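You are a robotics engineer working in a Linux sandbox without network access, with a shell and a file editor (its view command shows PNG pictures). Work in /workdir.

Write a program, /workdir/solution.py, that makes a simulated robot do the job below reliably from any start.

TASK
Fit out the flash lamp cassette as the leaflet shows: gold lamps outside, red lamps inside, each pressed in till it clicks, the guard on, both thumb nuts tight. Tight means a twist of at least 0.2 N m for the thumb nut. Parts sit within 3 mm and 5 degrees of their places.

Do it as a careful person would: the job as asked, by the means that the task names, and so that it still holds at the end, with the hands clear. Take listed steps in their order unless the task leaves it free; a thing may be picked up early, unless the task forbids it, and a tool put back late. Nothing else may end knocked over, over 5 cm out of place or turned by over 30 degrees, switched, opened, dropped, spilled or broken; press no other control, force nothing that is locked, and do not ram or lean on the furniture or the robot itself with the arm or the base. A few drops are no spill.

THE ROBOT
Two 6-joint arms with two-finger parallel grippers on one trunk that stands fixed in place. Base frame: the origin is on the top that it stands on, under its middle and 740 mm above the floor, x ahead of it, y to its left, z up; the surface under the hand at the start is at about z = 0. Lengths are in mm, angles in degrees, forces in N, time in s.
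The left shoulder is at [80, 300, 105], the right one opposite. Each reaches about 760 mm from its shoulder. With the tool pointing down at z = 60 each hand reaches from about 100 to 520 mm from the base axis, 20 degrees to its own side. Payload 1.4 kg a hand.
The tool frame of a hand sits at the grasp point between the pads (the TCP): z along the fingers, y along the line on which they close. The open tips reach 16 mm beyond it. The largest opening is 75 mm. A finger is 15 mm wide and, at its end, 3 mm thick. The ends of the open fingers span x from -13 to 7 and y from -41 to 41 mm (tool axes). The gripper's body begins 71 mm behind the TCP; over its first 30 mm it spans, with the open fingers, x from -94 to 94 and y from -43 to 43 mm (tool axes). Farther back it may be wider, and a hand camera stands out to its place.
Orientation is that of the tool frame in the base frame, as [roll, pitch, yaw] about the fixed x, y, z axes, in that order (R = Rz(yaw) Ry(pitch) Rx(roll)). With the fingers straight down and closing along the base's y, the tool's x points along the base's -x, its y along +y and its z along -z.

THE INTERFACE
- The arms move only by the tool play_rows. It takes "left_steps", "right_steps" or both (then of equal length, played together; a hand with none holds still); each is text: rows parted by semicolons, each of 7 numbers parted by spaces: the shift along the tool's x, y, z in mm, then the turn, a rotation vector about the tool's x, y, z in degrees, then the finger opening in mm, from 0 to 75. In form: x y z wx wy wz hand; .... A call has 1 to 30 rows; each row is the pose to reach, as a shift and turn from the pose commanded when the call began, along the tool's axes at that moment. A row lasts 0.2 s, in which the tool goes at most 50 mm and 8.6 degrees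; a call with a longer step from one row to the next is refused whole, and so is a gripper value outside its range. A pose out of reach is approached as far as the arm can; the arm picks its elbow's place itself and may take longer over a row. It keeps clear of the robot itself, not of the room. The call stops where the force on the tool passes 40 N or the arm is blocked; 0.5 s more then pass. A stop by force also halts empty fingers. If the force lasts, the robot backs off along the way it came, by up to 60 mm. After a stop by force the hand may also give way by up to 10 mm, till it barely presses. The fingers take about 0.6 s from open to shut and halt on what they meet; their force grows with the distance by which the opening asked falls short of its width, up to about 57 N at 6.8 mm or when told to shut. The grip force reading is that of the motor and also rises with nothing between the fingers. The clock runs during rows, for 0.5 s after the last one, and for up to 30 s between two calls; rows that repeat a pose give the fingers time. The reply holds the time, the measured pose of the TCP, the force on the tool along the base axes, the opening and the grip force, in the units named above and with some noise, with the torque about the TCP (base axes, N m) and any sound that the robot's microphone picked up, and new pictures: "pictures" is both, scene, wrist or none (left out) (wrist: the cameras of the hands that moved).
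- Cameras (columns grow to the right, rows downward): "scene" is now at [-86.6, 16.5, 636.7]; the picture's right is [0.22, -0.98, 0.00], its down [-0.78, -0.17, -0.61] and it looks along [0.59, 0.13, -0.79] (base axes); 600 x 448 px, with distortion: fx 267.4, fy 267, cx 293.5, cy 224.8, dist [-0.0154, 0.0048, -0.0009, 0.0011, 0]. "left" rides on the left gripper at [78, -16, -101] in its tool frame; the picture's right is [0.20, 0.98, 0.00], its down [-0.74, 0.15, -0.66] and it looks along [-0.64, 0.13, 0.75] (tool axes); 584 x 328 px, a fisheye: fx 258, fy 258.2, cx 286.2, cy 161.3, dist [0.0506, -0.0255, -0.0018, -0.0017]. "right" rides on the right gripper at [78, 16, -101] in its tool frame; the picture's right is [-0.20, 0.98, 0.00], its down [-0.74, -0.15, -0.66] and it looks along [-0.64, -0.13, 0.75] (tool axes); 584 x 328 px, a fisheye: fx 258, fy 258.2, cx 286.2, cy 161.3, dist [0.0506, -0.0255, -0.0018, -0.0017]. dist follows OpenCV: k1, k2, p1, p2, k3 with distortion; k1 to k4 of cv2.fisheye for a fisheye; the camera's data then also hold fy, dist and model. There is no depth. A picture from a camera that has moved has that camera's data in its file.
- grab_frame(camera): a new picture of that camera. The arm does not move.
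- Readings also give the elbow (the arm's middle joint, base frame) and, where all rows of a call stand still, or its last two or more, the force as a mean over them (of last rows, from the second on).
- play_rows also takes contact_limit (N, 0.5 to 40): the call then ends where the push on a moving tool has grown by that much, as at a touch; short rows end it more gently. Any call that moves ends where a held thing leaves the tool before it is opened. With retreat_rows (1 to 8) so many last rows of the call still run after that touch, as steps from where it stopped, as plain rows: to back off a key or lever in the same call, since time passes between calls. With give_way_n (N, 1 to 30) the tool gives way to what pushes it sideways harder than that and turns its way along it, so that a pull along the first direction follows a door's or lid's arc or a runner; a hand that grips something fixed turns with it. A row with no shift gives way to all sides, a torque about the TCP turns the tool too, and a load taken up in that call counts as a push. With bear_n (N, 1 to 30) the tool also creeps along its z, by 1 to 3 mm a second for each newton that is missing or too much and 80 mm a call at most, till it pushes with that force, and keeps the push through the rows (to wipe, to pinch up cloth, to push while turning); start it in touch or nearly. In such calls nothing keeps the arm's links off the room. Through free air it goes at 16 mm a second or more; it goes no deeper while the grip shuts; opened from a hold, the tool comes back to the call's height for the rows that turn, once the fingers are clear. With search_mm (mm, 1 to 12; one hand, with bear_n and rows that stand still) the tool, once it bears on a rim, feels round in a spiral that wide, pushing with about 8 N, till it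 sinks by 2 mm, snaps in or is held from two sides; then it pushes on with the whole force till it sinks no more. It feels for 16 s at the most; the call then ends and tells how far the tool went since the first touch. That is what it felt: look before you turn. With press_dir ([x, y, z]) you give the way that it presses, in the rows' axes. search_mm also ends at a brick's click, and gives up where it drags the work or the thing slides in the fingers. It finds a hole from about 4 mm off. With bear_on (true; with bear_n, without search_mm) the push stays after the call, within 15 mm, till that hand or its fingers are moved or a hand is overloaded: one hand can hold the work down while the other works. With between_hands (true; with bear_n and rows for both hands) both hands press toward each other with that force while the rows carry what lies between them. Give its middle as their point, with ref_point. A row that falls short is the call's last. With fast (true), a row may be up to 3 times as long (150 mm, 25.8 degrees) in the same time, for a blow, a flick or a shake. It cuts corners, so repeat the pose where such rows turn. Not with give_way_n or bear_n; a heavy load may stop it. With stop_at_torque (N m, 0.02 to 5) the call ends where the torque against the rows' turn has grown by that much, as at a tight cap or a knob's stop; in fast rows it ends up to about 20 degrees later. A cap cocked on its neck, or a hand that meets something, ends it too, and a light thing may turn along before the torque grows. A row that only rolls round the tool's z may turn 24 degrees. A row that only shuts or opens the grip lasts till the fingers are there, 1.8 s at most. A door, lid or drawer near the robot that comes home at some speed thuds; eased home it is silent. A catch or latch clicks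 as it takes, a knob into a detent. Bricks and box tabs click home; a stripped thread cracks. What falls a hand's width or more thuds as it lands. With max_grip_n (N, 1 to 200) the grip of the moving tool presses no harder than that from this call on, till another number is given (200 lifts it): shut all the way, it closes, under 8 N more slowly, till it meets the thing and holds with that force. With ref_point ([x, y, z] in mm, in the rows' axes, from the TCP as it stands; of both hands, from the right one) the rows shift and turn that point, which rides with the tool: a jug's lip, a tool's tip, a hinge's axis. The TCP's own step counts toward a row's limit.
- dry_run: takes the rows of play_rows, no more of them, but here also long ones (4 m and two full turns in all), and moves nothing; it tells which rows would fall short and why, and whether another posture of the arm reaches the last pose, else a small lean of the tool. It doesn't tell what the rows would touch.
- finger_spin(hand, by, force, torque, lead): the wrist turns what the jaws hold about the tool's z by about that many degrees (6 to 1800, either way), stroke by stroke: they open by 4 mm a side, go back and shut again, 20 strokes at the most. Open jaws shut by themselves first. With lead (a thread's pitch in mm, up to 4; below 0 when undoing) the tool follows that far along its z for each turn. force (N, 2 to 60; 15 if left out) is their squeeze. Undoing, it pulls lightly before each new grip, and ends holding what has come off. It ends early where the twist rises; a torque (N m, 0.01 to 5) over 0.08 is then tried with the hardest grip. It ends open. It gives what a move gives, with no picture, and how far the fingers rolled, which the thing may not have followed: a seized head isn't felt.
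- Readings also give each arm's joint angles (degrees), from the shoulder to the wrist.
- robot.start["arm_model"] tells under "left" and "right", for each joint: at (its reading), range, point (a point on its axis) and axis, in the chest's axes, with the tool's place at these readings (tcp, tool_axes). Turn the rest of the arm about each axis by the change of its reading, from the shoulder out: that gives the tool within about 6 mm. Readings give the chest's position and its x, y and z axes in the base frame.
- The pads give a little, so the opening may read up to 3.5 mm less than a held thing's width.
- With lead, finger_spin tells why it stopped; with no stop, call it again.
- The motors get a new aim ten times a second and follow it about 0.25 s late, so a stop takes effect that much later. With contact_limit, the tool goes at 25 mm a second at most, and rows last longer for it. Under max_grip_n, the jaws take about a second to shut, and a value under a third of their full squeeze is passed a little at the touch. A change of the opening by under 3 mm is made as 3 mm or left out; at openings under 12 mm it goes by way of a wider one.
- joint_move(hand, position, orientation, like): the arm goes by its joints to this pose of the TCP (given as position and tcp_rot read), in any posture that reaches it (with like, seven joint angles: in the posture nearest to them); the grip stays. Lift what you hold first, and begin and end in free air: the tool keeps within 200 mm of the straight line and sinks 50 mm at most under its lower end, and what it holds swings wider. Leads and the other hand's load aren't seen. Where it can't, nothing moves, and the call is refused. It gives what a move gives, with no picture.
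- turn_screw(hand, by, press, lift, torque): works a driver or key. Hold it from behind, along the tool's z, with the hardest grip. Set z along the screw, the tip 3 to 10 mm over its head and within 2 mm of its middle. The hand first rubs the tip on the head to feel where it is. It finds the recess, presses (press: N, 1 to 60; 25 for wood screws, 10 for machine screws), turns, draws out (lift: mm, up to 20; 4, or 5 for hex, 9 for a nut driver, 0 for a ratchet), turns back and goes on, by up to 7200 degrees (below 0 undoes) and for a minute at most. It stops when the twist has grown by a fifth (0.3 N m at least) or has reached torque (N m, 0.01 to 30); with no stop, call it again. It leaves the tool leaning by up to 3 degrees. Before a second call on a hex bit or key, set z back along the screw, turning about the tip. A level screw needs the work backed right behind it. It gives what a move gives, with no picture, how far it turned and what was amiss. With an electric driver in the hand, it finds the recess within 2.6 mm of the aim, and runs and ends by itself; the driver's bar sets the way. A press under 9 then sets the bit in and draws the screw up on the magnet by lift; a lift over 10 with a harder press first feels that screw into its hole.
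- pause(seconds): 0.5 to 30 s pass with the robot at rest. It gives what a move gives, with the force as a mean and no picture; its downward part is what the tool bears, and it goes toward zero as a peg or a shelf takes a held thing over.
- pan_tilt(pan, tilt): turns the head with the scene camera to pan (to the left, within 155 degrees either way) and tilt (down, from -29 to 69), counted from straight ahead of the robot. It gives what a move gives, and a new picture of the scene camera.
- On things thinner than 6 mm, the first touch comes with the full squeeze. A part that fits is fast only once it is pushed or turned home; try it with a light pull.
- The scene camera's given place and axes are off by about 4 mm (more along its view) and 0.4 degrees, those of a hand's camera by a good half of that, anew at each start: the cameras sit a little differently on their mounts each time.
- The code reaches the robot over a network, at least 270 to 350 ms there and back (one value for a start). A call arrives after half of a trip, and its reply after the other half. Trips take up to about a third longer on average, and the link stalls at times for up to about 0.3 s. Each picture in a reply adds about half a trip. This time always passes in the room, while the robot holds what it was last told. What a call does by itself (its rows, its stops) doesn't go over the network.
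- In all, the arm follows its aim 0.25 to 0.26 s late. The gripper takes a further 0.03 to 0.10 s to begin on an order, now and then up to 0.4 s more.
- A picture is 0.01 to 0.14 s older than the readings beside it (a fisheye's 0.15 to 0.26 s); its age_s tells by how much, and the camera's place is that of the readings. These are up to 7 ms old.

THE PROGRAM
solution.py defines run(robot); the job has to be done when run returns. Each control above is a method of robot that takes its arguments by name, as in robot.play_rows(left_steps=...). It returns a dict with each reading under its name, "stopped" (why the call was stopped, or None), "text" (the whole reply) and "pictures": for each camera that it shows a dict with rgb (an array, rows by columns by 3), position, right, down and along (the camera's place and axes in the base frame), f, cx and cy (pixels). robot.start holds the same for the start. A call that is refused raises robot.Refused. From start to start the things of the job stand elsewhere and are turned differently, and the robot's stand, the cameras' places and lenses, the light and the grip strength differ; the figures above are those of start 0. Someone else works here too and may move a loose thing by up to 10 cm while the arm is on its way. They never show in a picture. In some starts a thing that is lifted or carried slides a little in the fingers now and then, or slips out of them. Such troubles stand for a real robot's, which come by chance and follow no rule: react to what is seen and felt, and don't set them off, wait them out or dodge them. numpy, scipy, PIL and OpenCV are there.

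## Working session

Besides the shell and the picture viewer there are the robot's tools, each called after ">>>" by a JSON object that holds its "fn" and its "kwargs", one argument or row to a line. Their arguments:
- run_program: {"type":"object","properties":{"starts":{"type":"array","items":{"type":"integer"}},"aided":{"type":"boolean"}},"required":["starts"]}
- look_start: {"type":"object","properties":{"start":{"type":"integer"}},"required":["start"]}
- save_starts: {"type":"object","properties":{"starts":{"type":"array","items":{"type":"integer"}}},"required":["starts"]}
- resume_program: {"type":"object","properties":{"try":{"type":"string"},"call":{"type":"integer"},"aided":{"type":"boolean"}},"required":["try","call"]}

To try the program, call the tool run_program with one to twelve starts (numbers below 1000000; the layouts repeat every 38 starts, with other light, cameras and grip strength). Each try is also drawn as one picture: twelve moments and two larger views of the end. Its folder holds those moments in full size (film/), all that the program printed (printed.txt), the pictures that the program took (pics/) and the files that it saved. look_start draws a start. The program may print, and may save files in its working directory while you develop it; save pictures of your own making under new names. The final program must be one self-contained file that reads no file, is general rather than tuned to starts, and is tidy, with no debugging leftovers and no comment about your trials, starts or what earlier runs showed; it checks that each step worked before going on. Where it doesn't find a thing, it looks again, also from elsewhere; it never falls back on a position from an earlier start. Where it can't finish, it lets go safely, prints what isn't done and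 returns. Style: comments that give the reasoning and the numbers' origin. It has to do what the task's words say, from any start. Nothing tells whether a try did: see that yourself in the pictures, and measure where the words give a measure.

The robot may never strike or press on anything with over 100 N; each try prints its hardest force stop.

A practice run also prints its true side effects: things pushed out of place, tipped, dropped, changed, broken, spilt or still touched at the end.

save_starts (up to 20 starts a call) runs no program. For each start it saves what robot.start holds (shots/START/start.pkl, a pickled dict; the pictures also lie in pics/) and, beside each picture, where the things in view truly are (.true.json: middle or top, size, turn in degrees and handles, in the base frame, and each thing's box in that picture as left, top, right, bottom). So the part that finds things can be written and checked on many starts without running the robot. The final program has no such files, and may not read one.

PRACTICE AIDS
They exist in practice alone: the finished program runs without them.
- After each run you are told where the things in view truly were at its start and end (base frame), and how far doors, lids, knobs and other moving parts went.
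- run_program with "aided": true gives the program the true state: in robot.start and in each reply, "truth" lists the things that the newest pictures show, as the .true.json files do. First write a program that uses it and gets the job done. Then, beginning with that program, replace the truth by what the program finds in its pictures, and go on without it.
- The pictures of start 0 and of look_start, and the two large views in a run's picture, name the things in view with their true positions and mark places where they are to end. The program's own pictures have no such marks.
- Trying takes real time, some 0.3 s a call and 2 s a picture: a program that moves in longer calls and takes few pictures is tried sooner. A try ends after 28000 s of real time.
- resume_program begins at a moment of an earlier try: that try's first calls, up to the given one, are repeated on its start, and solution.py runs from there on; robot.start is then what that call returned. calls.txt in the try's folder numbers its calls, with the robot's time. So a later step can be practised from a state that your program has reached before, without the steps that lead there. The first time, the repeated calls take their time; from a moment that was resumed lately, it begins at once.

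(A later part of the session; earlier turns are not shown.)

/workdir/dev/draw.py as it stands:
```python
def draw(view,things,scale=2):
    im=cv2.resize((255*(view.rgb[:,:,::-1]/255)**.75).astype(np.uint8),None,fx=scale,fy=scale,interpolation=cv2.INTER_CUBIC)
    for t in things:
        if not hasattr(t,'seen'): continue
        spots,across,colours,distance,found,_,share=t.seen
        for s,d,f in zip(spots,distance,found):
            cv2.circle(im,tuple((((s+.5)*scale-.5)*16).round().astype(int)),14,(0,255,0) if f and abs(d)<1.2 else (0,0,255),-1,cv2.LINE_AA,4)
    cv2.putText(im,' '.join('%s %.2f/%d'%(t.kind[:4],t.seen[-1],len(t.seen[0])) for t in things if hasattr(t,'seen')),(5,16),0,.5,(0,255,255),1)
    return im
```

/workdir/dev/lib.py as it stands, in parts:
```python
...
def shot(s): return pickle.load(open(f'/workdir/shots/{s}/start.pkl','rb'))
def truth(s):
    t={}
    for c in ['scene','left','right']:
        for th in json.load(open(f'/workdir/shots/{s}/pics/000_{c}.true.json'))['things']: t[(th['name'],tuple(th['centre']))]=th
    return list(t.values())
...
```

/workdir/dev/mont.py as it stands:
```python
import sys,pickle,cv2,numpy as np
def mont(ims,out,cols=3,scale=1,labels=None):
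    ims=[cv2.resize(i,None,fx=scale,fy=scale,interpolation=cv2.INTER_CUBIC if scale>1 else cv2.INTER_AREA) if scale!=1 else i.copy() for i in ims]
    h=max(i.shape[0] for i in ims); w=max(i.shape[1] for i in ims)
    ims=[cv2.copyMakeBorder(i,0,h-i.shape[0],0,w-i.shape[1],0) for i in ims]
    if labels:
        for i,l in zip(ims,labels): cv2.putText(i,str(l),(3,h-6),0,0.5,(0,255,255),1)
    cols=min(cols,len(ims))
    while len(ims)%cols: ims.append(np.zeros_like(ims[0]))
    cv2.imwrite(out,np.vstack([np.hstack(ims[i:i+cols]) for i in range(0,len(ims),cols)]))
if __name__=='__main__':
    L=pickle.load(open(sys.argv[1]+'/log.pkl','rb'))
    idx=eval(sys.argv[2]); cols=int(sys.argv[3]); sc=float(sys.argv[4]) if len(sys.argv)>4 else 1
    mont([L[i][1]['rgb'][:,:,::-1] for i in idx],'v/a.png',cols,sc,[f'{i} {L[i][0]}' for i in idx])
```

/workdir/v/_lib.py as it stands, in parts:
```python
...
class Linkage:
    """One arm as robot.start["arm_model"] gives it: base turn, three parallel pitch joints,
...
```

```bash
cd /workdir; cat src/g_motion.py; cat dev/x_common.py dev/devtools.py dev/xb.sh
```

```text
class Arm(ArmErrors):
    """Moves one arm to true poses."""

    ROW_MM, ROW_DEGREES, MOST_ROWS = 45.0, 8.0, 30      # a little inside play_rows' limits

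    def __init__(self, robot, side, estimate):
        super().__init__(robot.start, side, estimate)
        self.robot, self.opening = robot, 75.0
        self.note(robot.start)
        self.command = self.read
        self.reply = robot.start

    def angles_for(self, tool):
        """The joint readings at which the tool truly is at this pose."""
        x = self.estimate.x
        tool = inverse(self._stand(x)) @ tool
        angles = self.linkage.solve(tool)
        if np.isnan(angles).any():
            raise Trouble(f"a pose is out of the {self.side} arm's reach")
        angles -= x[self.offsets] + x[self.sag] * self.linkage.weight_torques(angles)
        keep = np.exp(-length(angles - self.angles) / 60)
        slack = self.linkage.forward(angles) @ inverse(nudge(keep * x[self.slack]))
        return np.where(np.isnan(self.linkage.solve(slack)), angles, self.linkage.solve(slack))

    def room(self, tools):
        """Degrees left to the nearest limit at these poses. Both count: the controller's,
        which go by the readings, and the joints' hard stops, which do not."""
        x = self.estimate.x
        angles = self.linkage.solve(inverse(self._stand(x)) @ tools)
        return np.minimum(self.linkage.room(angles), self.linkage.room(angles - x[self.offsets]))

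    def near(self, tool, lean_cost=3.0):
        """The pose nearest to this one that the arm reaches with ease: drawn in or out, and
        with the tips leaned outward. A degree of lean counts as `lean_cost` mm."""
        out = unit((tool[:3, 3] - self.linkage.foot) * (1, 1, 0))
        draws, leans = grid(range(-80, 300, 5), range(0, 50, 2)).T
        poses = pose(np.outer(-draws, out)) @ about(tool[:3, 3], np.outer(leans, np.cross(out, Z))) @ tool
        cost = np.hypot(draws, lean_cost * leans) + 1000 * np.maximum(4 - self.room(poses), 0)
        return poses[cost.argmin()]

    def take(self, reply, trust=0.0):
        """Take a reply. Rows count from the commanded pose, which is not reported. Moving our
        idea of it toward the reading also makes each move undo most of the last one's lag."""
        aim = self.linkage.solve(self.command)[0]
        self.note(reply)
        self.pull = np.clip(np.nan_to_num(aim - self.angles[0]) / 0.15, -1, 1)
        self.command = self.read @ nudge(trust * gap(self.read, self.command))
        self.reply = reply
        return reply

    def play(self, poses, opening=None, look=False, **options):
        """Play read poses as rows. Gives the last reply."""
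        self.opening = self.opening if opening is None else opening
        for first in range(0, len(poses), self.MOST_ROWS):
            part = poses[first:first + self.MOST_ROWS]
            last = first + self.MOST_ROWS >= len(poses)
            options[self.side + "_steps"] = "; ".join(
                " ".join(f"{value:.2f}" for value in (*row, self.opening)) for row in gap(self.command, np.array(part)))
            reply = self.robot.play_rows(pictures="wrist" if look and last else "none", **options)
            self.command = part[-1]
            diverted = reply["stopped"] or "bear_n" in options
            self.take(reply, trust=0.0 if diverted else 0.3 if last else 1.0)
            trace(self, reply, options)  # DEV
            if reply["stopped"]:
                break
        return reply

    def rows_along(self, poses, speed=1.0):
        """Rows that follow a finely given path, as fast as allowed, easing in and out."""
        steps = gap(poses[:-1], poses[1:])
        cost = np.cumsum(np.maximum(length(steps[:, :3]) / self.ROW_MM, length(steps[:, 3:]) / self.ROW_DEGREES)) / speed
        pace = np.r_[0.5, np.ones(int(cost[-1])), 0.5]
        marks = np.cumsum(pace) / pace.sum() * cost[-1]
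        places = np.interp(marks, np.r_[0, cost], np.arange(len(poses)))
        before = np.minimum(places.astype(int), len(steps) - 1)
        return list(poses[before] @ nudge(steps[before] * (places - before)[:, None]))

    def dither(self, angles):
        """Friction holds the joints up to half a degree short. A fading shake lets them
        settle on the command, to about half a millimetre at the tool."""
        shake = 0.6 * np.linspace(1, 0.15, 8) * np.resize([1, -1], 8)
        return list(self.linkage.forward(angles + np.outer(shake, [1, 1, -1, 1, 1, 1])))

    def line_to(self, tool, speed=1.0):
        share = np.linspace(0, 1, 12)[:, None]
        goal = self.linkage.forward(self.angles_for(tool))
        return self.rows_along(self.command @ nudge(share * gap(self.command, goal)), speed)

    def slide(self, tool, speed=0.5, settle=False, **options):
        """Go in a straight line."""
        rows = self.line_to(tool, speed)
        shake = self.dither(self.linkage.solve(rows[-1])) if settle else []
        return self.play(rows + shake + [rows[-1]] * 2, **options)

    def swing(self, *postures, speed=1.0, settle=False, **options):
        """Go by the joints through the postures."""
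        postures = [self.angles, *postures]
        path = np.concatenate([np.linspace(a, b, 25) for a, b in zip(postures, postures[1:])])
        poses = self.linkage.forward(path)
        poses[0] = self.command
        rows = self.rows_along(poses, speed)
        shake = self.dither(postures[-1]) if settle else []
        return self.play(rows + shake + [rows[-1]] * 2, **options)

    def stay(self, rows=2, **options):
        return self.play([self.command] * rows, **options)

    def press(self, force, rows, **options):
        """Creep straight down until the tool pushes with this force."""
        down = [round(float(value), 3) for value in -self.at()[2, :3]]
        return self.stay(rows, bear_n=force, press_dir=down, **options)

    def picture(self):
        """The hand camera's view, from the last reply if that has one."""
        pictures = self.reply.get("pictures") or {}
        if self.side not in pictures:
            pictures = self.robot.grab_frame(camera=self.side)["pictures"]
        return self.view(pictures[self.side])


def hand_pose(place, yaw, pitch=0.0, roll=0.0):
    """Fingers down and the camera looking toward `yaw`; then the tips swung that way by
    `pitch` and to the left by `roll`."""
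    swing = turn(np.multiply.outer(yaw, Z)) @ turn(np.multiply.outer(roll, X)) @ turn(np.multiply.outer(pitch, -Y))
    return pose(place, swing @ np.diag([-1.0, 1, -1]))


def true_things(reply, name):
    T = reply.get('truth')
    T = T['things'] if isinstance(T, dict) and 'things' in T else T
    if isinstance(T, dict): T = [t for v in T.values() for t in (v['things'] if isinstance(v, dict) else v)]
    return [t for t in (T or []) if t['name'] == name]
def lock(F,v,cas,n=10):
    rng=np.random.default_rng(0); c=cas.at()[:2,3]; out=[]
    for x in [F.x,*rng.multivariate_normal(F.x,F.cov,n)]:
        C=v.camera(x); sc,f=search(v,C,'cassette',0,c-90,c+90,step=4)[0]
        if abs(gap(cas.at(),f)[5])>90: f=f@nudge([0,0,0,0,0,180])
        out.append((sc,inverse(C)@f))
    out.sort(key=lambda o:-o[0])
    for sc,f in out[:3]:
        if match(F,v,[cas],[],[(cas,f)]): return True
class X0:
    def __init__(s, robot):
        s.r=robot; s.F=Filter(); s.arms={k:Arm(robot,k,s.F) for k in ('left','right')}; s.cas=Thing(s.F,'cassette'); s.scenery=[s.cas]
        p=robot.start['pictures']['scene']; C=pose(p['position'],Rotation.from_matrix(np.array([p['right'],p['down'],p['along']]).T).as_matrix())
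        s.sv=View(p,lambda x:C,None); s.C=C
        s.cas.put(search(s.sv,C,'cassette',0,(150,-300),(550,400))[0][1],[8,8,0,0,0,2])
        for a in s.arms.values(): match(s.F,a.picture(),a.fingers,[])
    def see(s,a,things,tag='',hints=()):
        v=a.picture(); ok=match(s.F,v,things,s.scenery,hints); keep(v,things,tag); 
        _PICS[-1]=dict(pic=a.reply['pictures'].get(a.side),tag=tag,table=v.table,usable=v.usable>.5,rel=[(t.kind,inverse(t.at())@v.camera(s.F.x)) for t in things],tool=a.at())
        return len(ok)==len(things)
    def calibrate(s,a):
        c=s.cas.at()[:3,3]; az=heading(c-a.linkage.foot); first=True
        for dyaw,pitch,z,back in ((0,15,200,90),(-50,10,150,60),(50,10,130,60)):
            for extra in range(0,300,20):
                u=turn(Z*az)@X; T=hand_pose(c-u*(back+extra)+Z*z,az+dyaw,0); T=about(T[:3,3],np.cross(u,Z)*(pitch+extra/8))@T
                if a.room(T)>8: break
            a.swing(a.angles_for(T),look=True,settle=True)
            if first: v=a.picture(); first=not lock(s.F,v,s.cas); keep(v,[s.cas],'lock')
            else: s.see(a,[s.cas],'cal')
        log('offsets',s.F.x[a.offsets],'stand',s.F.x[a.stand],'mount',s.F.x[a.mount])
    def refind(s,a,t,level,r=60):
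        v=a.picture(); C=v.camera(s.F.x); c=t.at()[:2,3]; sc,f=search(v,C,t.kind,level,c-r,c+r)[0]
        if abs(gap(t.at(),f)[5])>90 and t.kind!='nut': f=f@nudge([0,0,0,0,0,180])
        t.put(f,[4,4,0,0,0,2]); log('found %.2f'%sc,f[:3,3]); return s.see(a,[t],'find')
    def done(s): pickle.dump(_PICS,open('pics.pkl','wb'))
def tr(a,name,near):
    L=true_things(a.reply,name)
    if not L: return None
    t=min(L,key=lambda t:length(np.array(t['centre'])-near)); return t['centre'],t['yaw'],t['tilt'],t['foot_top_z']
def extra(r): return [l for l in r['text'].split('\n') if not l.startswith(('left_','right_','time','chest','head','left joints','right joints','truth'))]


import pickle, time, os
np.set_printoptions(precision=1, suppress=True, linewidth=220)
_LOG = open('log.txt', 'w', buffering=1); _PICS = []
def log(*a): print(*a, file=_LOG)
def trace(arm, reply, options):
    s = arm.side; T = arm.at()
    opts = {k: v for k, v in options.items() if not k.endswith('_steps') and k != 'press_dir'}
    n = options.get(s + '_steps', '').count(';') + 1
    snd = {k: v for k, v in reply.items() if 'sound' in k or 'heard' in k}
    log('  [%6.1f] %s %2d' % (reply['time'], s[0], n), T[:3, 3], 'F', np.array(reply.get(s + '_mean force', reply[s + '_force'])), 'w %.1f g %.0f' % (arm.width, reply[s + '_grasp_force']), opts or '', reply['stopped'] or '', snd or '')
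def keep(view, things, tag=''):
    im = cv2.resize((255 * (view.rgb[:, :, ::-1] / 255) ** .75).astype(np.uint8), None, fx=2, fy=2, interpolation=cv2.INTER_CUBIC)
    for t in things:
        if not hasattr(t, 'seen'): continue
        spots, across, colours, distance, found, _, share = t.seen
        for s, d, f in zip(spots, distance, found):
            cv2.circle(im, tuple((((s + .5) * 2 - .5) * 16).round().astype(int)), 14, (0, 255, 0) if f and abs(d) < 1.2 else (0, 0, 255), -1, cv2.LINE_AA, 4)
    text = '%03d %s ' % (len(_PICS), tag) + ' '.join('%s %.2f/%d' % (t.kind[:4], t.seen[-1], len(t.seen[0])) for t in things if hasattr(t, 'seen'))
    cv2.putText(im, text, (5, im.shape[0] - 10), 0, .8, (0, 255, 255), 2)
    cv2.imwrite('k%03d.jpg' % len(_PICS), im, [cv2.IMWRITE_JPEG_QUALITY, 88]); log('  pic', text)
    _PICS.append(None)
class Rec:
    """Records all replies; after resume_program it first replays those of the try named in REPLAY."""
    def __init__(s, robot):
        s.r, s.Refused, s.start, s.old = robot, robot.Refused, robot.start, []
        s.out = open('rec.pkl', 'wb')
        if robot.start['time'] > 0.5:
            f = open(REPLAY, 'rb'); s.start = pickle.load(f)[1]
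            while True:
                try: rec = pickle.load(f)
                except EOFError: break
                if rec[1].get('time', 0) > robot.start['time'] + .05: break
                s.old.append(rec)
            log('replaying', len(s.old))
        pickle.dump(('start', s.start), s.out)
    def __getattr__(s, name):
        def call(**k):
            if s.old:
                n, reply = s.old.pop(0)
                if n != name: log('REPLAY MISMATCH', n, name)
                if not s.old: log('--- live from here')
            else: reply = getattr(s.r, name)(**k)
            pickle.dump((name, dict(reply), ), s.out); s.out.flush(); return reply
        return call
cd /workdir; (cat src/[a-g]_*.py dev/devtools.py dev/x_common.py dev/$1.py; echo "REPLAY='$(ls -d /workdir/runs/${2:-001}* | head -1)/rec.pkl'") > solution.py
```

```bash
cd /workdir; cat dev/x1.py dev/x3.py dev/x4.py dev/fake.py dev/lib.py
```

```text
def run(robot):
    s=X0(robot); a=s.arms['right']; F=s.F; cas=s.cas
    s.calibrate(a)
    lamps=search(s.sv,s.C,'red',9,(100,-500),(600,100),3)
    for n,(slot,off) in enumerate(((0,35),)):
        lamp=Thing(F,'red'); f=lamps[n+1][1]
        if f[1,0]<0: f=f@nudge([0,0,0,0,0,180])
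        lamp.put(f,[8,8,0,0,0,3]); s.scenery.append(lamp)
        flip=nudge([0,0,0,0,0,180*(cas.at()[1,0]<0)])
        seat=lambda: cas.at()@pose([0,slot*SLOT_PITCH,SEAT_Z])@flip
        for pitch in range(18,35,3):
            G=hand_pose([-off,0,0],0,pitch); low=carry(G,grid((-5,6),[0],[TIP]))[:,2].min(); G=raised(G,-7.5-low)
            if min(a.room(raised(seat()@G,np.array([0,40.]))).min(),a.room(raised(lamp.at()@G,np.array([0,40.]))).min())>4: break
        log('pitch',pitch)
        a.swing(a.angles_for(a.near(raised(lamp.at()@G,90)@nudge([40,0,0,0,0,0]))),look=True,settle=True,opening=75); s.refind(a,lamp,9)
        for _ in range(3):
            a.slide(raised(lamp.at()@G,22),look=True,settle=True,opening=34)
            if s.see(a,[lamp],'hover'): break
            a.slide(a.near(raised(a.at(),90)@nudge([40,0,0,0,0,0])),look=True,opening=75); s.refind(a,lamp,9,110)
            a.slide(a.near(raised(lamp.at()@G,60)),look=True); s.see(a,[lamp])
        a.slide(raised(lamp.at()@G,-1.5),look=True); s.see(a,[lamp],'down'); log('miss',gap(lamp.at()@G,a.at()))
        a.press(1,4,look=True); log(extra(a.reply)); s.see(a,[lamp],'down'); log('miss',gap(lamp.at()@G,a.at()))
        a.stay(5,opening=0,look=True)
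        h=inverse(a.at())@lamp.at(); lamp.put(h,[1,2,1,3,1,2],a); s.see(a,[lamp],'gripped'); log('in hand',gap(inverse(G),lamp.local()))
        a.slide(a.near(raised(a.at(),70)),look=True); lamp.doubt([1,.3,.5,2,1,.5]); s.see(a,[lamp],'lifted'); log('in hand',gap(inverse(G),lamp.local()),tr(a,'quartz lamp',lamp.at()[:3,3]),lamp.at()[:3,3])
        a.swing(a.angles_for(a.near(raised(seat(),60)@inverse(lamp.local()))),look=True,settle=True)
        for h in (35,18,18,11):
            lamp.doubt([.5,.1,.2,1,.3,.2]); s.see(a,[cas,lamp],'over'); log('in hand',gap(inverse(G),lamp.local()),'to seat',gap(seat(),lamp.at()),tr(a,'quartz lamp',lamp.at()[:3,3]))
            a.slide(raised(seat(),h)@inverse(lamp.local()),look=True,settle=h>30)
        for force in (0,2,5,8,12,16,20,25,30):
            if force: a.press(force,8,look=True); log(extra(a.reply))
            lamp.doubt([.5,.2,.5,1,1,.3]); cas.doubt([.3,.3,0,0,0,.1]); s.see(a,[cas,lamp],'press%d'%force); log('in hand',gap(inverse(G),lamp.local()),'to seat',gap(seat(),lamp.at()),tr(a,'quartz lamp',lamp.at()[:3,3]),tr(a,'lamp cassette',cas.at()[:3,3]))
            if any('click' in l for l in extra(a.reply)): break
        for k in range(3): a.play([raised(a.command,8*j) for j in (1,2,2,2)]); log(extra(a.reply))
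        a.stay(4,opening=22,look=True); lamp.put(seat(),[1,1,2,2,1,1])
        a.slide(a.near(raised(a.at(),70)),look=True); s.see(a,[cas,lamp],'after'); log('to seat',gap(seat(),lamp.at()),tr(a,'quartz lamp',lamp.at()[:3,3]))
    s.done()


def run(robot):
    robot=Rec(robot); s=X0(robot); a=s.arms['left']; F=s.F; cas=s.cas
    s.calibrate(a)
    def true_pose(name,k=0):
        t=sorted(true_things(robot.start,name),key=lambda t:t['centre'])[k]; return flat_pose(*t['centre'][:2],0,t['yaw'])
    guard=Thing(F,'guard'); guard.put(true_pose('lamp guard'),[8,8,0,0,0,3]); s.scenery.append(guard)
    out=lambda T: 1 if (T[:3,1]@(T[:3,3]-a.linkage.foot))>0 else -1
    if out(guard.at())<0: guard.put(guard.at()@nudge([0,0,0,0,0,180]),[8,8,0,0,0,3])
    flip=nudge([0,0,0,0,0,180*(out(cas.at())<0)])
    seat=lambda: cas.at()@pose([0,0,BAR_TOP])@flip
    G=hand_pose([0,0,0],90,8); G=raised(G,5-carry(G,grid((-5,6),[0],[TIP]))[:,2].min())
    a.swing(a.angles_for(a.near(raised(guard.at()@G,130)@nudge([30,0,0,0,0,0]))),look=True,settle=True,opening=75); s.refind(a,guard,0,110)
    for _ in range(3):
        a.slide(raised(guard.at()@G,35),look=True,settle=True,opening=40)
        if s.see(a,[guard],'hover'): break
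        a.slide(a.near(raised(a.at(),100)@nudge([30,0,0,0,0,0])),look=True,opening=75); s.refind(a,guard,0,110)
    a.slide(guard.at()@G,look=True,settle=True); s.see(a,[guard],'down'); log('miss',gap(guard.at()@G,a.at()))
    a.stay(5,opening=0,look=True)
    guard.put(inverse(a.at())@guard.at(),[2,1,1,1,2,2],a); s.see(a,[guard],'gripped'); log('in hand',gap(inverse(G),guard.local()))
    a.slide(a.near(raised(a.at(),80)),look=True); guard.doubt([.3,1,.5,2,1,.5]); s.see(a,[guard],'lifted'); log('in hand',gap(inverse(G),guard.local()),tr(a,'lamp guard',guard.at()[:3,3]),guard.at()[:3,3])
    a.swing(a.angles_for(a.near(raised(seat(),50)@inverse(guard.local()))),look=True,settle=True)
    for h in (28,22,22):
        guard.doubt([.1,.3,.2,.5,.3,.2]); s.see(a,[cas,guard],'over'); log('in hand',gap(inverse(G),guard.local()),'to seat',gap(seat(),guard.at()),tr(a,'lamp guard',guard.at()[:3,3]))
        a.slide(raised(seat(),h)@inverse(guard.local()),look=True,settle=True)
    for force in (0,2):
        if force: a.press(force,10,look=True); log(extra(a.reply))
        guard.doubt([.3,.5,.5,2,1,.3]); cas.doubt([.3,.3,0,0,0,.1]); s.see(a,[cas,guard],'press%d'%force); log('in hand',gap(inverse(G),guard.local()),'to seat',gap(seat(),guard.at()),tr(a,'lamp guard',guard.at()[:3,3]),tr(a,'lamp cassette',cas.at()[:3,3]))
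    if gap(seat(),guard.at())[2]>6:
        a.press(6,5,look=True,search_mm=4); log(extra(a.reply)); s.see(a,[cas,guard],'search'); log('to seat',gap(seat(),guard.at()),tr(a,'lamp guard',guard.at()[:3,3]))
    a.stay(4,opening=36,look=True); guard.put(inverse(cas.at())@seat(),[.5,.5,.3,.1,.1,.3],cas)
    a.slide(a.near(raised(a.at(),70)),look=True); s.see(a,[cas,guard],'after'); log('to seat',gap(seat(),guard.at()),tr(a,'lamp guard',guard.at()[:3,3]))
    # nut
    nut=Thing(F,'nut'); nut.put(true_pose('thumb nut',1),[8,8,0,0,0,0]); s.scenery.append(nut)
    def over(p,z,dy=0): return hand_pose([p[0],p[1],z],heading(p-a.linkage.foot)+dy)
    a.swing(a.angles_for(over(nut.at()[:3,3],110)),look=True,settle=True,opening=75); s.refind(a,nut,0,110)
    for _ in range(3):
        a.slide(over(nut.at()[:3,3],48),look=True,settle=True,opening=50)
        if s.see(a,[nut],'hover'): break
        a.slide(a.near(raised(a.at(),100)),look=True,opening=75); s.refind(a,nut,0,110)
    a.slide(over(nut.at()[:3,3],20),look=True,settle=True); s.see(a,[nut],'down'); log('miss',gap(over(nut.at()[:3,3],20),a.at()))
    a.stay(5,opening=0,look=True)
    h=inverse(a.at())@nut.at(); h[1,3]=0; nut.put(h,[1,1,1,1,1,0],a); s.see(a,[nut],'gripped'); log('in hand',nut.local()[:3,3])
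    a.slide(raised(a.at(),75),look=True); nut.doubt([.5,.5,.5,.5,.5,0]); s.see(a,[nut],'lifted'); log('in hand',nut.local()[:3,3],tr(a,'thumb nut',nut.at()[:3,3]),nut.at()[:3,3])
    end=min(ENDS,key=lambda e:length((cas.at()@pose([125*e,0,0]))[:3,3]-a.linkage.foot))
    stud=lambda: (cas.at()@pose([STUD_X*end,0,STUD_TOP]))[:3,3]
    fix=np.zeros(3)
    def goal(h,dy=100):
        T=over(stud(),0,dy); return pose(stud()+fix+Z*h-(T@nut.local())[:3,3])@T
    a.swing(a.angles_for(goal(25)),look=True,settle=True)
    for h in (12,6):
        s.see(a,[cas,guard,nut],'over'); t=tr(a,'thumb nut',nut.at()[:3,3]); log('in hand',nut.local()[:3,3],'to stud',nut.at()[:3,3]-stud(),t)
        fix[:2]=(nut.at()[:3,3]-stud())[:2]-(np.array(t[0][:2])-(421,192))
        a.slide(goal(h),look=True,settle=True)
    for force in (0,2):
        if force: a.press(force,8,look=True); log(extra(a.reply))
        s.see(a,[cas,guard,nut],'press%d'%force); log('in hand',nut.local()[:3,3],'to stud',nut.at()[:3,3]-stud(),tr(a,'thumb nut',nut.at()[:3,3]))
    # strokes
    home=a.read.copy(); axis=(home@nut.local())[:3,3]; up=home[:3,:3]@a.at()[2,:3]
    for k in range(22):
        if k: a.stay(3,opening=0)
        start=a.command
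        rows=[about(axis,-up*d)@start for d in np.arange(0,181,20.)[1:]]
        r=a.play(rows+rows[-1:],look=True,stop_at_torque=.15,fast=True); t=tr(a,'thumb nut',stud()); log(k,'nut',t,r['left_torque'],extra(r),'turned',gap(start,a.read))
        s.see(a,[cas,guard],'turned')
        if r['stopped']: break
        a.stay(3,opening=45)
        z=t[3][0]-50 if t else 0
        a.play([raised(about(axis,-up*d)@home,z) for d in [*np.arange(160,-1,-20.),0,0]],fast=True)
    s.done()


def run(robot):
    def go(deg,n=4,w=0,**k):
        r=robot.play_rows(left_steps='; '.join(f'0 0 0 0 0 {d} {w}' for d in [deg]*n),pictures='wrist',**k)
        T=lambda n:[(t['centre'],t['yaw']) for t in true_things(r,n) if t['centre'][2]>20]
        log('%5.1f'%r['time'],deg,'roll',r['left_joint angles'][-1],'tq',r['left_torque'],r.get('left_mean torque'),'F',r.get('left_mean force'),T('thumb nut'),T('lamp cassette'),T('lamp guard'),r['stopped'] or '',r.get('heard') or ''); return r
    r=go(0); log(r['text'])
    for k in range(30):
        r=go(3 if k<16 else 6)
        if r.get('heard'): break
    go(0,w=45)
# kinematics-only stand-in for the robot, to catch crashes: pictures are the start's
import pickle,sys,numpy as np,runpy,os
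from scipy.spatial.transform import Rotation as R
class Fake:
    class Refused(Exception): pass
    def __init__(s,n):
        s.start=pickle.load(open(f'/workdir/shots/{n}/start.pkl','rb')); s.st=dict(s.start); s.st['stopped']=None; s.st['text']=''; s.n=0
    def play_rows(s,pictures='none',**k):
        for side in ('left','right'):
            if side+'_steps' in k:
                rows=np.array([[float(v) for v in r.split()] for r in k[side+'_steps'].split(';')]); assert len(rows)<=30
                d=np.diff(np.r_[np.zeros((1,7)),rows],axis=0); assert np.linalg.norm(d[:,:3],axis=1).max()<=50,d
                Rs=R.from_rotvec(np.r_[np.zeros((1,3)),rows[:,3:6]],degrees=True); assert np.degrees((Rs[:-1].inv()*Rs[1:]).magnitude()).max()<=(25.8 if k.get('fast') else 8.6)
                r0=R.from_euler('xyz',s.st[side+'_tcp_rot'],degrees=True)
                s.st[side+'_position']=list(np.array(s.st[side+'_position'])+r0.apply(rows[-1,:3])); s.st[side+'_tcp_rot']=list((r0*Rs[-1]).as_euler('xyz',degrees=True)); s.st[side+'_gripper_width']=rows[-1,6]
                s.st['time']+=len(rows)*.2+.8
        s.n+=1; return dict(s.st)
    def __getattr__(s,n): return lambda **k: dict(s.st)
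os.chdir('/workdir/v'); f=Fake(int(sys.argv[1])); runpy.run_path('/workdir/solution.py')['run'](f); print('ok',f.n,f.st['time'])
import glob,pickle,json,sys,time
sys.path.insert(0,'/workdir/dev')
_src=''.join(open(f).read() for f in sorted(glob.glob('/workdir/src/[a-y]_*.py')))
open('/workdir/v/_lib.py','w').write(_src)
exec(compile(_src,'/workdir/v/_lib.py','exec'))
from mont import mont
np.set_printoptions(precision=2,suppress=True,linewidth=220)
def shot(s): return pickle.load(open(f'/workdir/shots/{s}/start.pkl','rb'))
def truth(s):
    t={}
    for c in ['scene','left','right']:
        for th in json.load(open(f'/workdir/shots/{s}/pics/000_{c}.true.json'))['things']: t[(th['name'],tuple(th['centre']))]=th
    return list(t.values())
def given(p): return pose(p['position'],Rotation.from_matrix(np.array([p['right'],p['down'],p['along']]).T).as_matrix())
exec(open('/workdir/dev/draw.py').read())
```

View /workdir/start0/pics/000_scene.png

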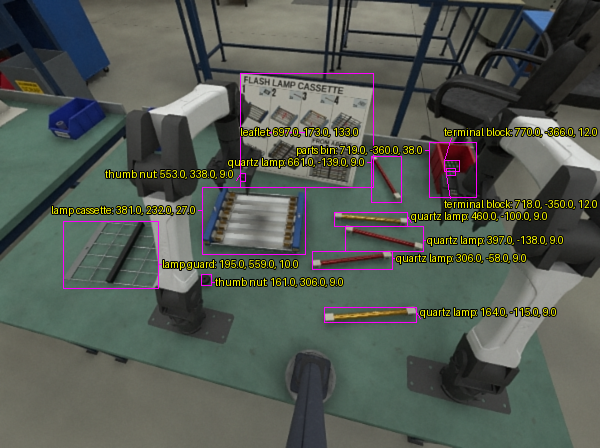

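```bash
cd /workdir; python3 - <<'E'
exec(open('dev/lib.py').read())
s=shot(0)
print([k for k in s])
print({k:(v if k!='rgb' else v.shape) for k,v in s['pictures']['scene'].items()})
print(s['arm_model']['left'])
L=Linkage(s,'left'); print(L.limits.T,L.foot,L.shoulder,L.upper,L.fore,L.link,L.hand,L.axes)
for n in range(38):
    T=truth(n)
    g=lambda nm:[t for t in T if t['name']==nm]
    f=lambda t:'%d,%d'%tuple(t['centre'][:2])
    print(n,'C',[f(t)+'/%d'%t['yaw'] for t in g('lamp cassette')],'G',[f(t)+'/%d'%t['yaw'] for t in g('lamp guard')],'N',[f(t) for t in g('thumb nut')],'L',' '.join(f(t)+'/%d'%t['yaw'] for t in g('quartz lamp')),'| lf',[f(t) for t in g('leaflet')])
print(set(t['name'] for n in range(38) for t in truth(n)))
E
ls runs/013*; sed -n 1,12p runs/013*/log.txt
```

```text
['stopped', 'text', 'time', 'left_position', 'left_tcp_rot', 'left_force', 'left_torque', 'left_gripper_width', 'left_grasp_force', 'left_joint angles', 'left_elbow', 'right_position', 'right_tcp_rot', 'right_force', 'right_torque', 'right_gripper_width', 'right_grasp_force', 'right_joint angles', 'right_elbow', 'chest position', 'chest axes', 'head pan, tilt', 'pictures', 'arm_model']
{'position': array([-86.6,  16.5, 636.7]), 'right': array([ 0.22, -0.98,  0.  ]), 'down': array([-0.78, -0.17, -0.61]), 'along': array([ 0.59,  0.13, -0.79]), 'f': 267.4, 'cx': 293.5, 'cy': 224.8, 'fy': 267.0, 'dist': array([-0.02,  0.  , -0.  ,  0.  ,  0.  ]), 'model': 'radial', 'age_s': 0.044, 'rgb': (448, 600, 3)}
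{'at': [0.38, 25.67, 0.0, 75.74, 79.83, 89.77, 0.27], 'range': [[-148.0, 173.0], [-88.0, 118.0], [0.0, 0.0], [2.0, 175.0], [-88.0, 88.0], [2.0, 178.0], [-118.0, 118.0]], 'point': [[60.0, 300.0, -40.9], [80.0, 299.8, 0.0], [80.0, 299.8, 0.0], [194.4, 299.1, 238.0], [446.4, 297.4, 248.3], [484.3, 297.2, 173.4], [444.0, 297.3, 139.0]], 'axis': [[0.0, 0.0, -1.0], [0.0066, 1.0, 0.0], [0.0, 0.0, 0.0], [0.0066, 1.0, 0.0], [0.0066, 1.0, 0.0], [0.9997, -0.0066, -0.0217], [0.0217, 0.0039, 0.9998]], 'slides': [False, False, False, False, False, False, False], 'tcp': [397.2, 296.9, 9.0], 'tool_axes': [[-0.9998, 0.0018, 0.0217], [0.0017, 1.0, -0.004], [-0.0217, -0.0039, -0.9998]]}
[[-148.  -88.    2.  -88.    2. -118.]
 [ 173.  118.  175.   88.  178.  118.]] [ 60.  299.9   0. ] [ 20. 105.] [  0.   264.07] [245.    59.95] [74.06  0.  ] [ 44.01   0.02 166.25] [[ 0.  0. -1.]
 [-0.  1.  0.]
 [-0.  1. -0.]
 [-0.  1. -0.]
 [ 0. -0.  1.]
 [-1. -0.  0.]]
0 C ['381,232/-83'] G ['195,559/97'] N ['161,306', '553,338'] L 164,-115/-73 306,-58/-70 397,-138/-95 661,-139/-156 460,-100/-84 | lf ['697,173']
1 C ['401,215/-93'] G ['426,592/164'] N ['310,398', '228,288'] L 298,-230/-110 176,46/94 380,-115/-89 557,163/91 472,-88/-121 | lf ['704,120']
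2 C ['421,67/-90'] G ['300,484/-74'] N ['253,172', '307,264'] L 337,-203/-89 189,-125/91 391,-221/-87 558,-302/112 472,-220/94 | lf ['703,189']
3 C ['449,-13/-86'] G ['424,327/120'] N ['128,234', '203,100'] L 240,-310/126 160,-82/106 369,-334/-79 547,-390/105 467,-329/-94 | lf ['716,-66']
4 C ['396,142/-85'] G ['416,481/94'] N ['248,205', '225,427'] L 137,-134/-77 198,33/-93 572,-252/74 497,-161/95 396,-146/79 | lf ['693,182']
5 C ['347,85/1'] G ['377,436/-92'] N ['165,246', '433,253'] L 338,-171/-82 146,-158/166 166,55/-96 600,-233/113 431,-228/-85 | lf ['638,270']
6 C ['409,8/175'] G ['327,367/78'] N ['327,165', '168,84'] L 140,-76/-72 217,-404/69 328,-272/-78 571,-320/-49 468,-307/-91 | lf ['685,27']
7 C ['369,220/-6'] G ['407,594/81'] N ['249,598', '145,260'] L 342,-150/-88 107,-109/-11 436,-114/-90 546,66/-89 597,-190/-140 | lf ['698,164']
8 C ['399,184/-90'] G ['396,488/-98'] N ['141,225', '224,393'] L 344,-82/-86 115,-95/-170 390,-100/-89 528,-108/-73 441,-108/80 | lf ['685,131']
9 C ['324,226/79'] G ['389,593/-87'] N ['91,142', '137,453'] L 122,-4/-69 70,-168/163 278,-183/-75 552,-226/-99 351,-98/-95 | lf ['644,160']
10 C ['365,18/-88'] G ['428,371/-90'] N ['197,342'] L 315,-324/77 150,67/85 399,-282/-94 658,-238/-150 486,-278/-114 | lf ['674,115']
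11 C ['270,-145/179'] G ['415,203/87'] N ['524,23', '478,-36'] L 285,-372/-162 148,-521/44 484,-250/99 509,-562/118 383,-571/-70 | lf ['713,-296']
12 C ['328,115/90'] G ['341,446/-23'] N ['109,175', '123,44'] L 226,-300/-48 284,-70/-6 373,-250/-75 570,-218/55 456,-164/-94 | lf ['676,174']
13 C ['390,-11/-171'] G ['428,286/-88'] N ['252,144', '196,224'] L 169,-51/-67 191,-305/113 351,-279/96 564,-353/132 461,-339/-90 | lf ['699,-19']
14 C ['385,21/-85'] G ['309,326/-90'] N ['133,93', '215,70'] L 332,-329/-97 191,-415/46 392,-274/-89 495,-363/-91 549,-265/-94 | lf ['696,1']
15 C ['395,97/-86'] G ['301,471/-98'] N ['175,129', '144,203'] L 328,-236/-90 192,-79/114 588,-126/-86 513,-243/-85 403,-216/100 | lf ['735,111']
16 C ['386,213/-78'] G ['434,539/82'] N ['153,303', '224,45'] L 325,-91/-93 109,7/-89 377,-177/-84 550,-75/108 444,-114/-87 | lf ['706,295']
17 C ['259,-47/-178'] G ['418,340/-108'] N ['215,382', '156,112'] L 433,-305/-86 192,-371/126 321,-326/-77 641,-254/-113 488,-1/-79 | lf ['691,118']
18 C ['383,239/-5'] G ['543,475/179'] N ['204,447', '563,243'] L 442,42/178 219,-147/-84 339,-188/-103 538,-132/-85 449,-206/-116 | lf ['710,94']
19 C ['390,200/-90'] G ['373,559/105'] N ['106,467', '522,369'] L 343,-102/94 102,152/162 246,-118/-77 522,-99/94 436,-180/-113 | lf ['707,150']
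20 C ['402,264/-7'] G ['390,620/174'] N ['151,255', '273,426'] L 364,-125/-74 281,-177/82 155,-23/68 520,-138/-101 437,-84/-93 | lf ['718,228']
21 C ['428,131/-112'] G ['432,511/71'] N ['177,202'] L 93,-46/-86 316,-303/140 297,-117/162 531,-287/-107 451,-167/81 | lf ['726,49']
22 C ['317,67/-175'] G ['390,425/-5'] N ['333,259', '505,114'] L 254,-154/174 209,-300/77 398,-277/-88 456,-290/-78 608,-358/-142 | lf ['666,68']
23 C ['421,213/-13'] G ['402,574/165'] N ['193,299', '164,474'] L 489,-190/112 313,39/-177 398,-139/-90 215,-125/-157 568,-155/-86 | lf ['696,130']
24 C ['429,168/-1'] G ['450,496/-77'] N ['249,504', '182,166'] L 328,-274/-81 233,-153/-68 387,-181/-89 560,-271/-88 490,-211/109 | lf ['705,5']
25 C ['355,247/-91'] G ['448,634/-52'] N ['165,373', '315,434'] L 352,-60/-86 143,142/76 612,-175/-72 442,-22/106 185,-131/131 | lf []
26 C ['342,207/-161'] G ['529,535/177'] N ['273,441', '203,446'] L 290,-75/-100 108,-50/-112 365,-125/-101 487,-190/90 443,-132/-93 | lf []
27 C ['393,142/-5'] G ['280,613/-149'] N ['309,390', '141,231'] L 122,14/-86 345,-209/71 635,-151/72 515,-100/-92 448,-143/-97 | lf ['662,272']
28 C ['428,123/-81'] G ['393,486/-6'] N ['372,322'] L 188,1/125 241,-249/-101 350,-239/-62 608,-212/-53 462,-177/-102 | lf ['721,124']
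29 C ['393,71/179'] G ['423,389/96'] N ['234,368', '389,212'] L 322,-274/80 142,-103/123 382,-232/-92 524,-209/-79 439,-289/101 | lf ['717,97']
30 C ['316,-25/11'] G ['291,341/-10'] N ['97,49', '530,178'] L 341,-338/-86 232,-329/-97 409,-279/-89 512,-309/-79 454,-314/-86 | lf ['686,-105']
31 C ['362,143/-98'] G ['384,450/-92'] N ['177,284', '57,473'] L 265,-144/-88 227,-140/-92 347,-260/-113 546,-200/173 132,-132/84 | lf ['655,158']
32 C ['370,67/14'] G ['446,493/-170'] N ['376,298', '372,246'] L 323,-234/-82 208,-349/64 411,-299/-90 611,-185/-5 465,-213/-96 | lf ['658,62']
33 C ['434,79/-101'] G ['451,404/81'] N ['279,267', '255,91'] L 329,-243/-86 235,-263/-104 132,-103/-8 561,-215/-65 400,-263/-94 | lf ['698,151']
34 C ['413,-26/4'] G ['357,365/70'] N ['443,167', '180,210'] L 269,-333/-94 137,-49/80 360,-315/-69 573,-364/-48 445,-306/-87 | lf ['680,-8']
35 C ['275,129/178'] G ['438,450/-87'] N ['156,275', '236,285'] L 329,-144/-77 270,-208/-92 222,-184/-90 445,-302/65 545,-205/-80 | lf ['711,204']
36 C ['398,82/-96'] G ['404,409/-98'] N ['244,314', '245,5'] L 232,-169/-93 155,-116/97 292,-224/-85 518,-273/-94 406,-208/-81 | lf ['668,15']
37 C ['341,115/50'] G ['398,526/-50'] N ['108,411', '206,435'] L 333,-270/86 235,-298/-70 381,-181/-88 615,-290/-130 480,-245/-86 | lf []
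{'lamp cassette', 'thumb nut', 'quartz lamp', 'terminal block', 'leaflet', 'parts bin', 'lamp guard'}
calls.txt
film
film.png
k000.jpg
k001.jpg
k002.jpg
k003.jpg
k004.jpg
k005.jpg
k006.jpg
k007.jpg
k008.jpg
k009.jpg
k010.jpg
k011.jpg
k012.jpg
k013.jpg
k014.jpg
k015.jpg
k016.jpg
k017.jpg
k018.jpg
k019.jpg
k020.jpg
k021.jpg
k022.jpg
k023.jpg
k024.jpg
k025.jpg
k026.jpg
k027.jpg
k028.jpg
k029.jpg
k030.jpg
k031.jpg
k032.jpg
k033.jpg
k034.jpg
k035.jpg
log.txt
pics
pics.pkl
printed.txt
rec.pkl
solution.py
  [   4.2] l 16 [336.3 126.1 199.5] F [-0.8  0.3 -0.1] w 75.1 g 0   
  pic 000 lock cass 0.86/271
  [   9.5] l 18 [378.1  97.6 150.8] F [-1.5  0.9  0. ] w 75.1 g 0   
  pic 001 cal cass 0.96/212
  [  15.4] l 24 [378.4  98.3 129.5] F [0.5 0.3 0.4] w 75.1 g 0   
  pic 002 cal cass 0.90/354
offsets [-0.7  0.6 -0.8  4.6  1.4 -3.1] stand [ 9.1 -0.9 -1.3  0.5  0.  -0. ] mount [ 0.   1.1  1.4 -0.1  0.   0.3]
  [  20.6] l 21 [270.6 474.6 147.3] F [-0.9 -1.1 -0.8] w 75.1 g 0   
found 0.77 [295. 500.   0.]
  pic 003 find guar 0.91/310
  [  24.7] l 15 [293.1 496.4  56.6] F [0.3 1.  1. ] w 40.0 g 0   
  pic 004 hover guar 0.89/420
```

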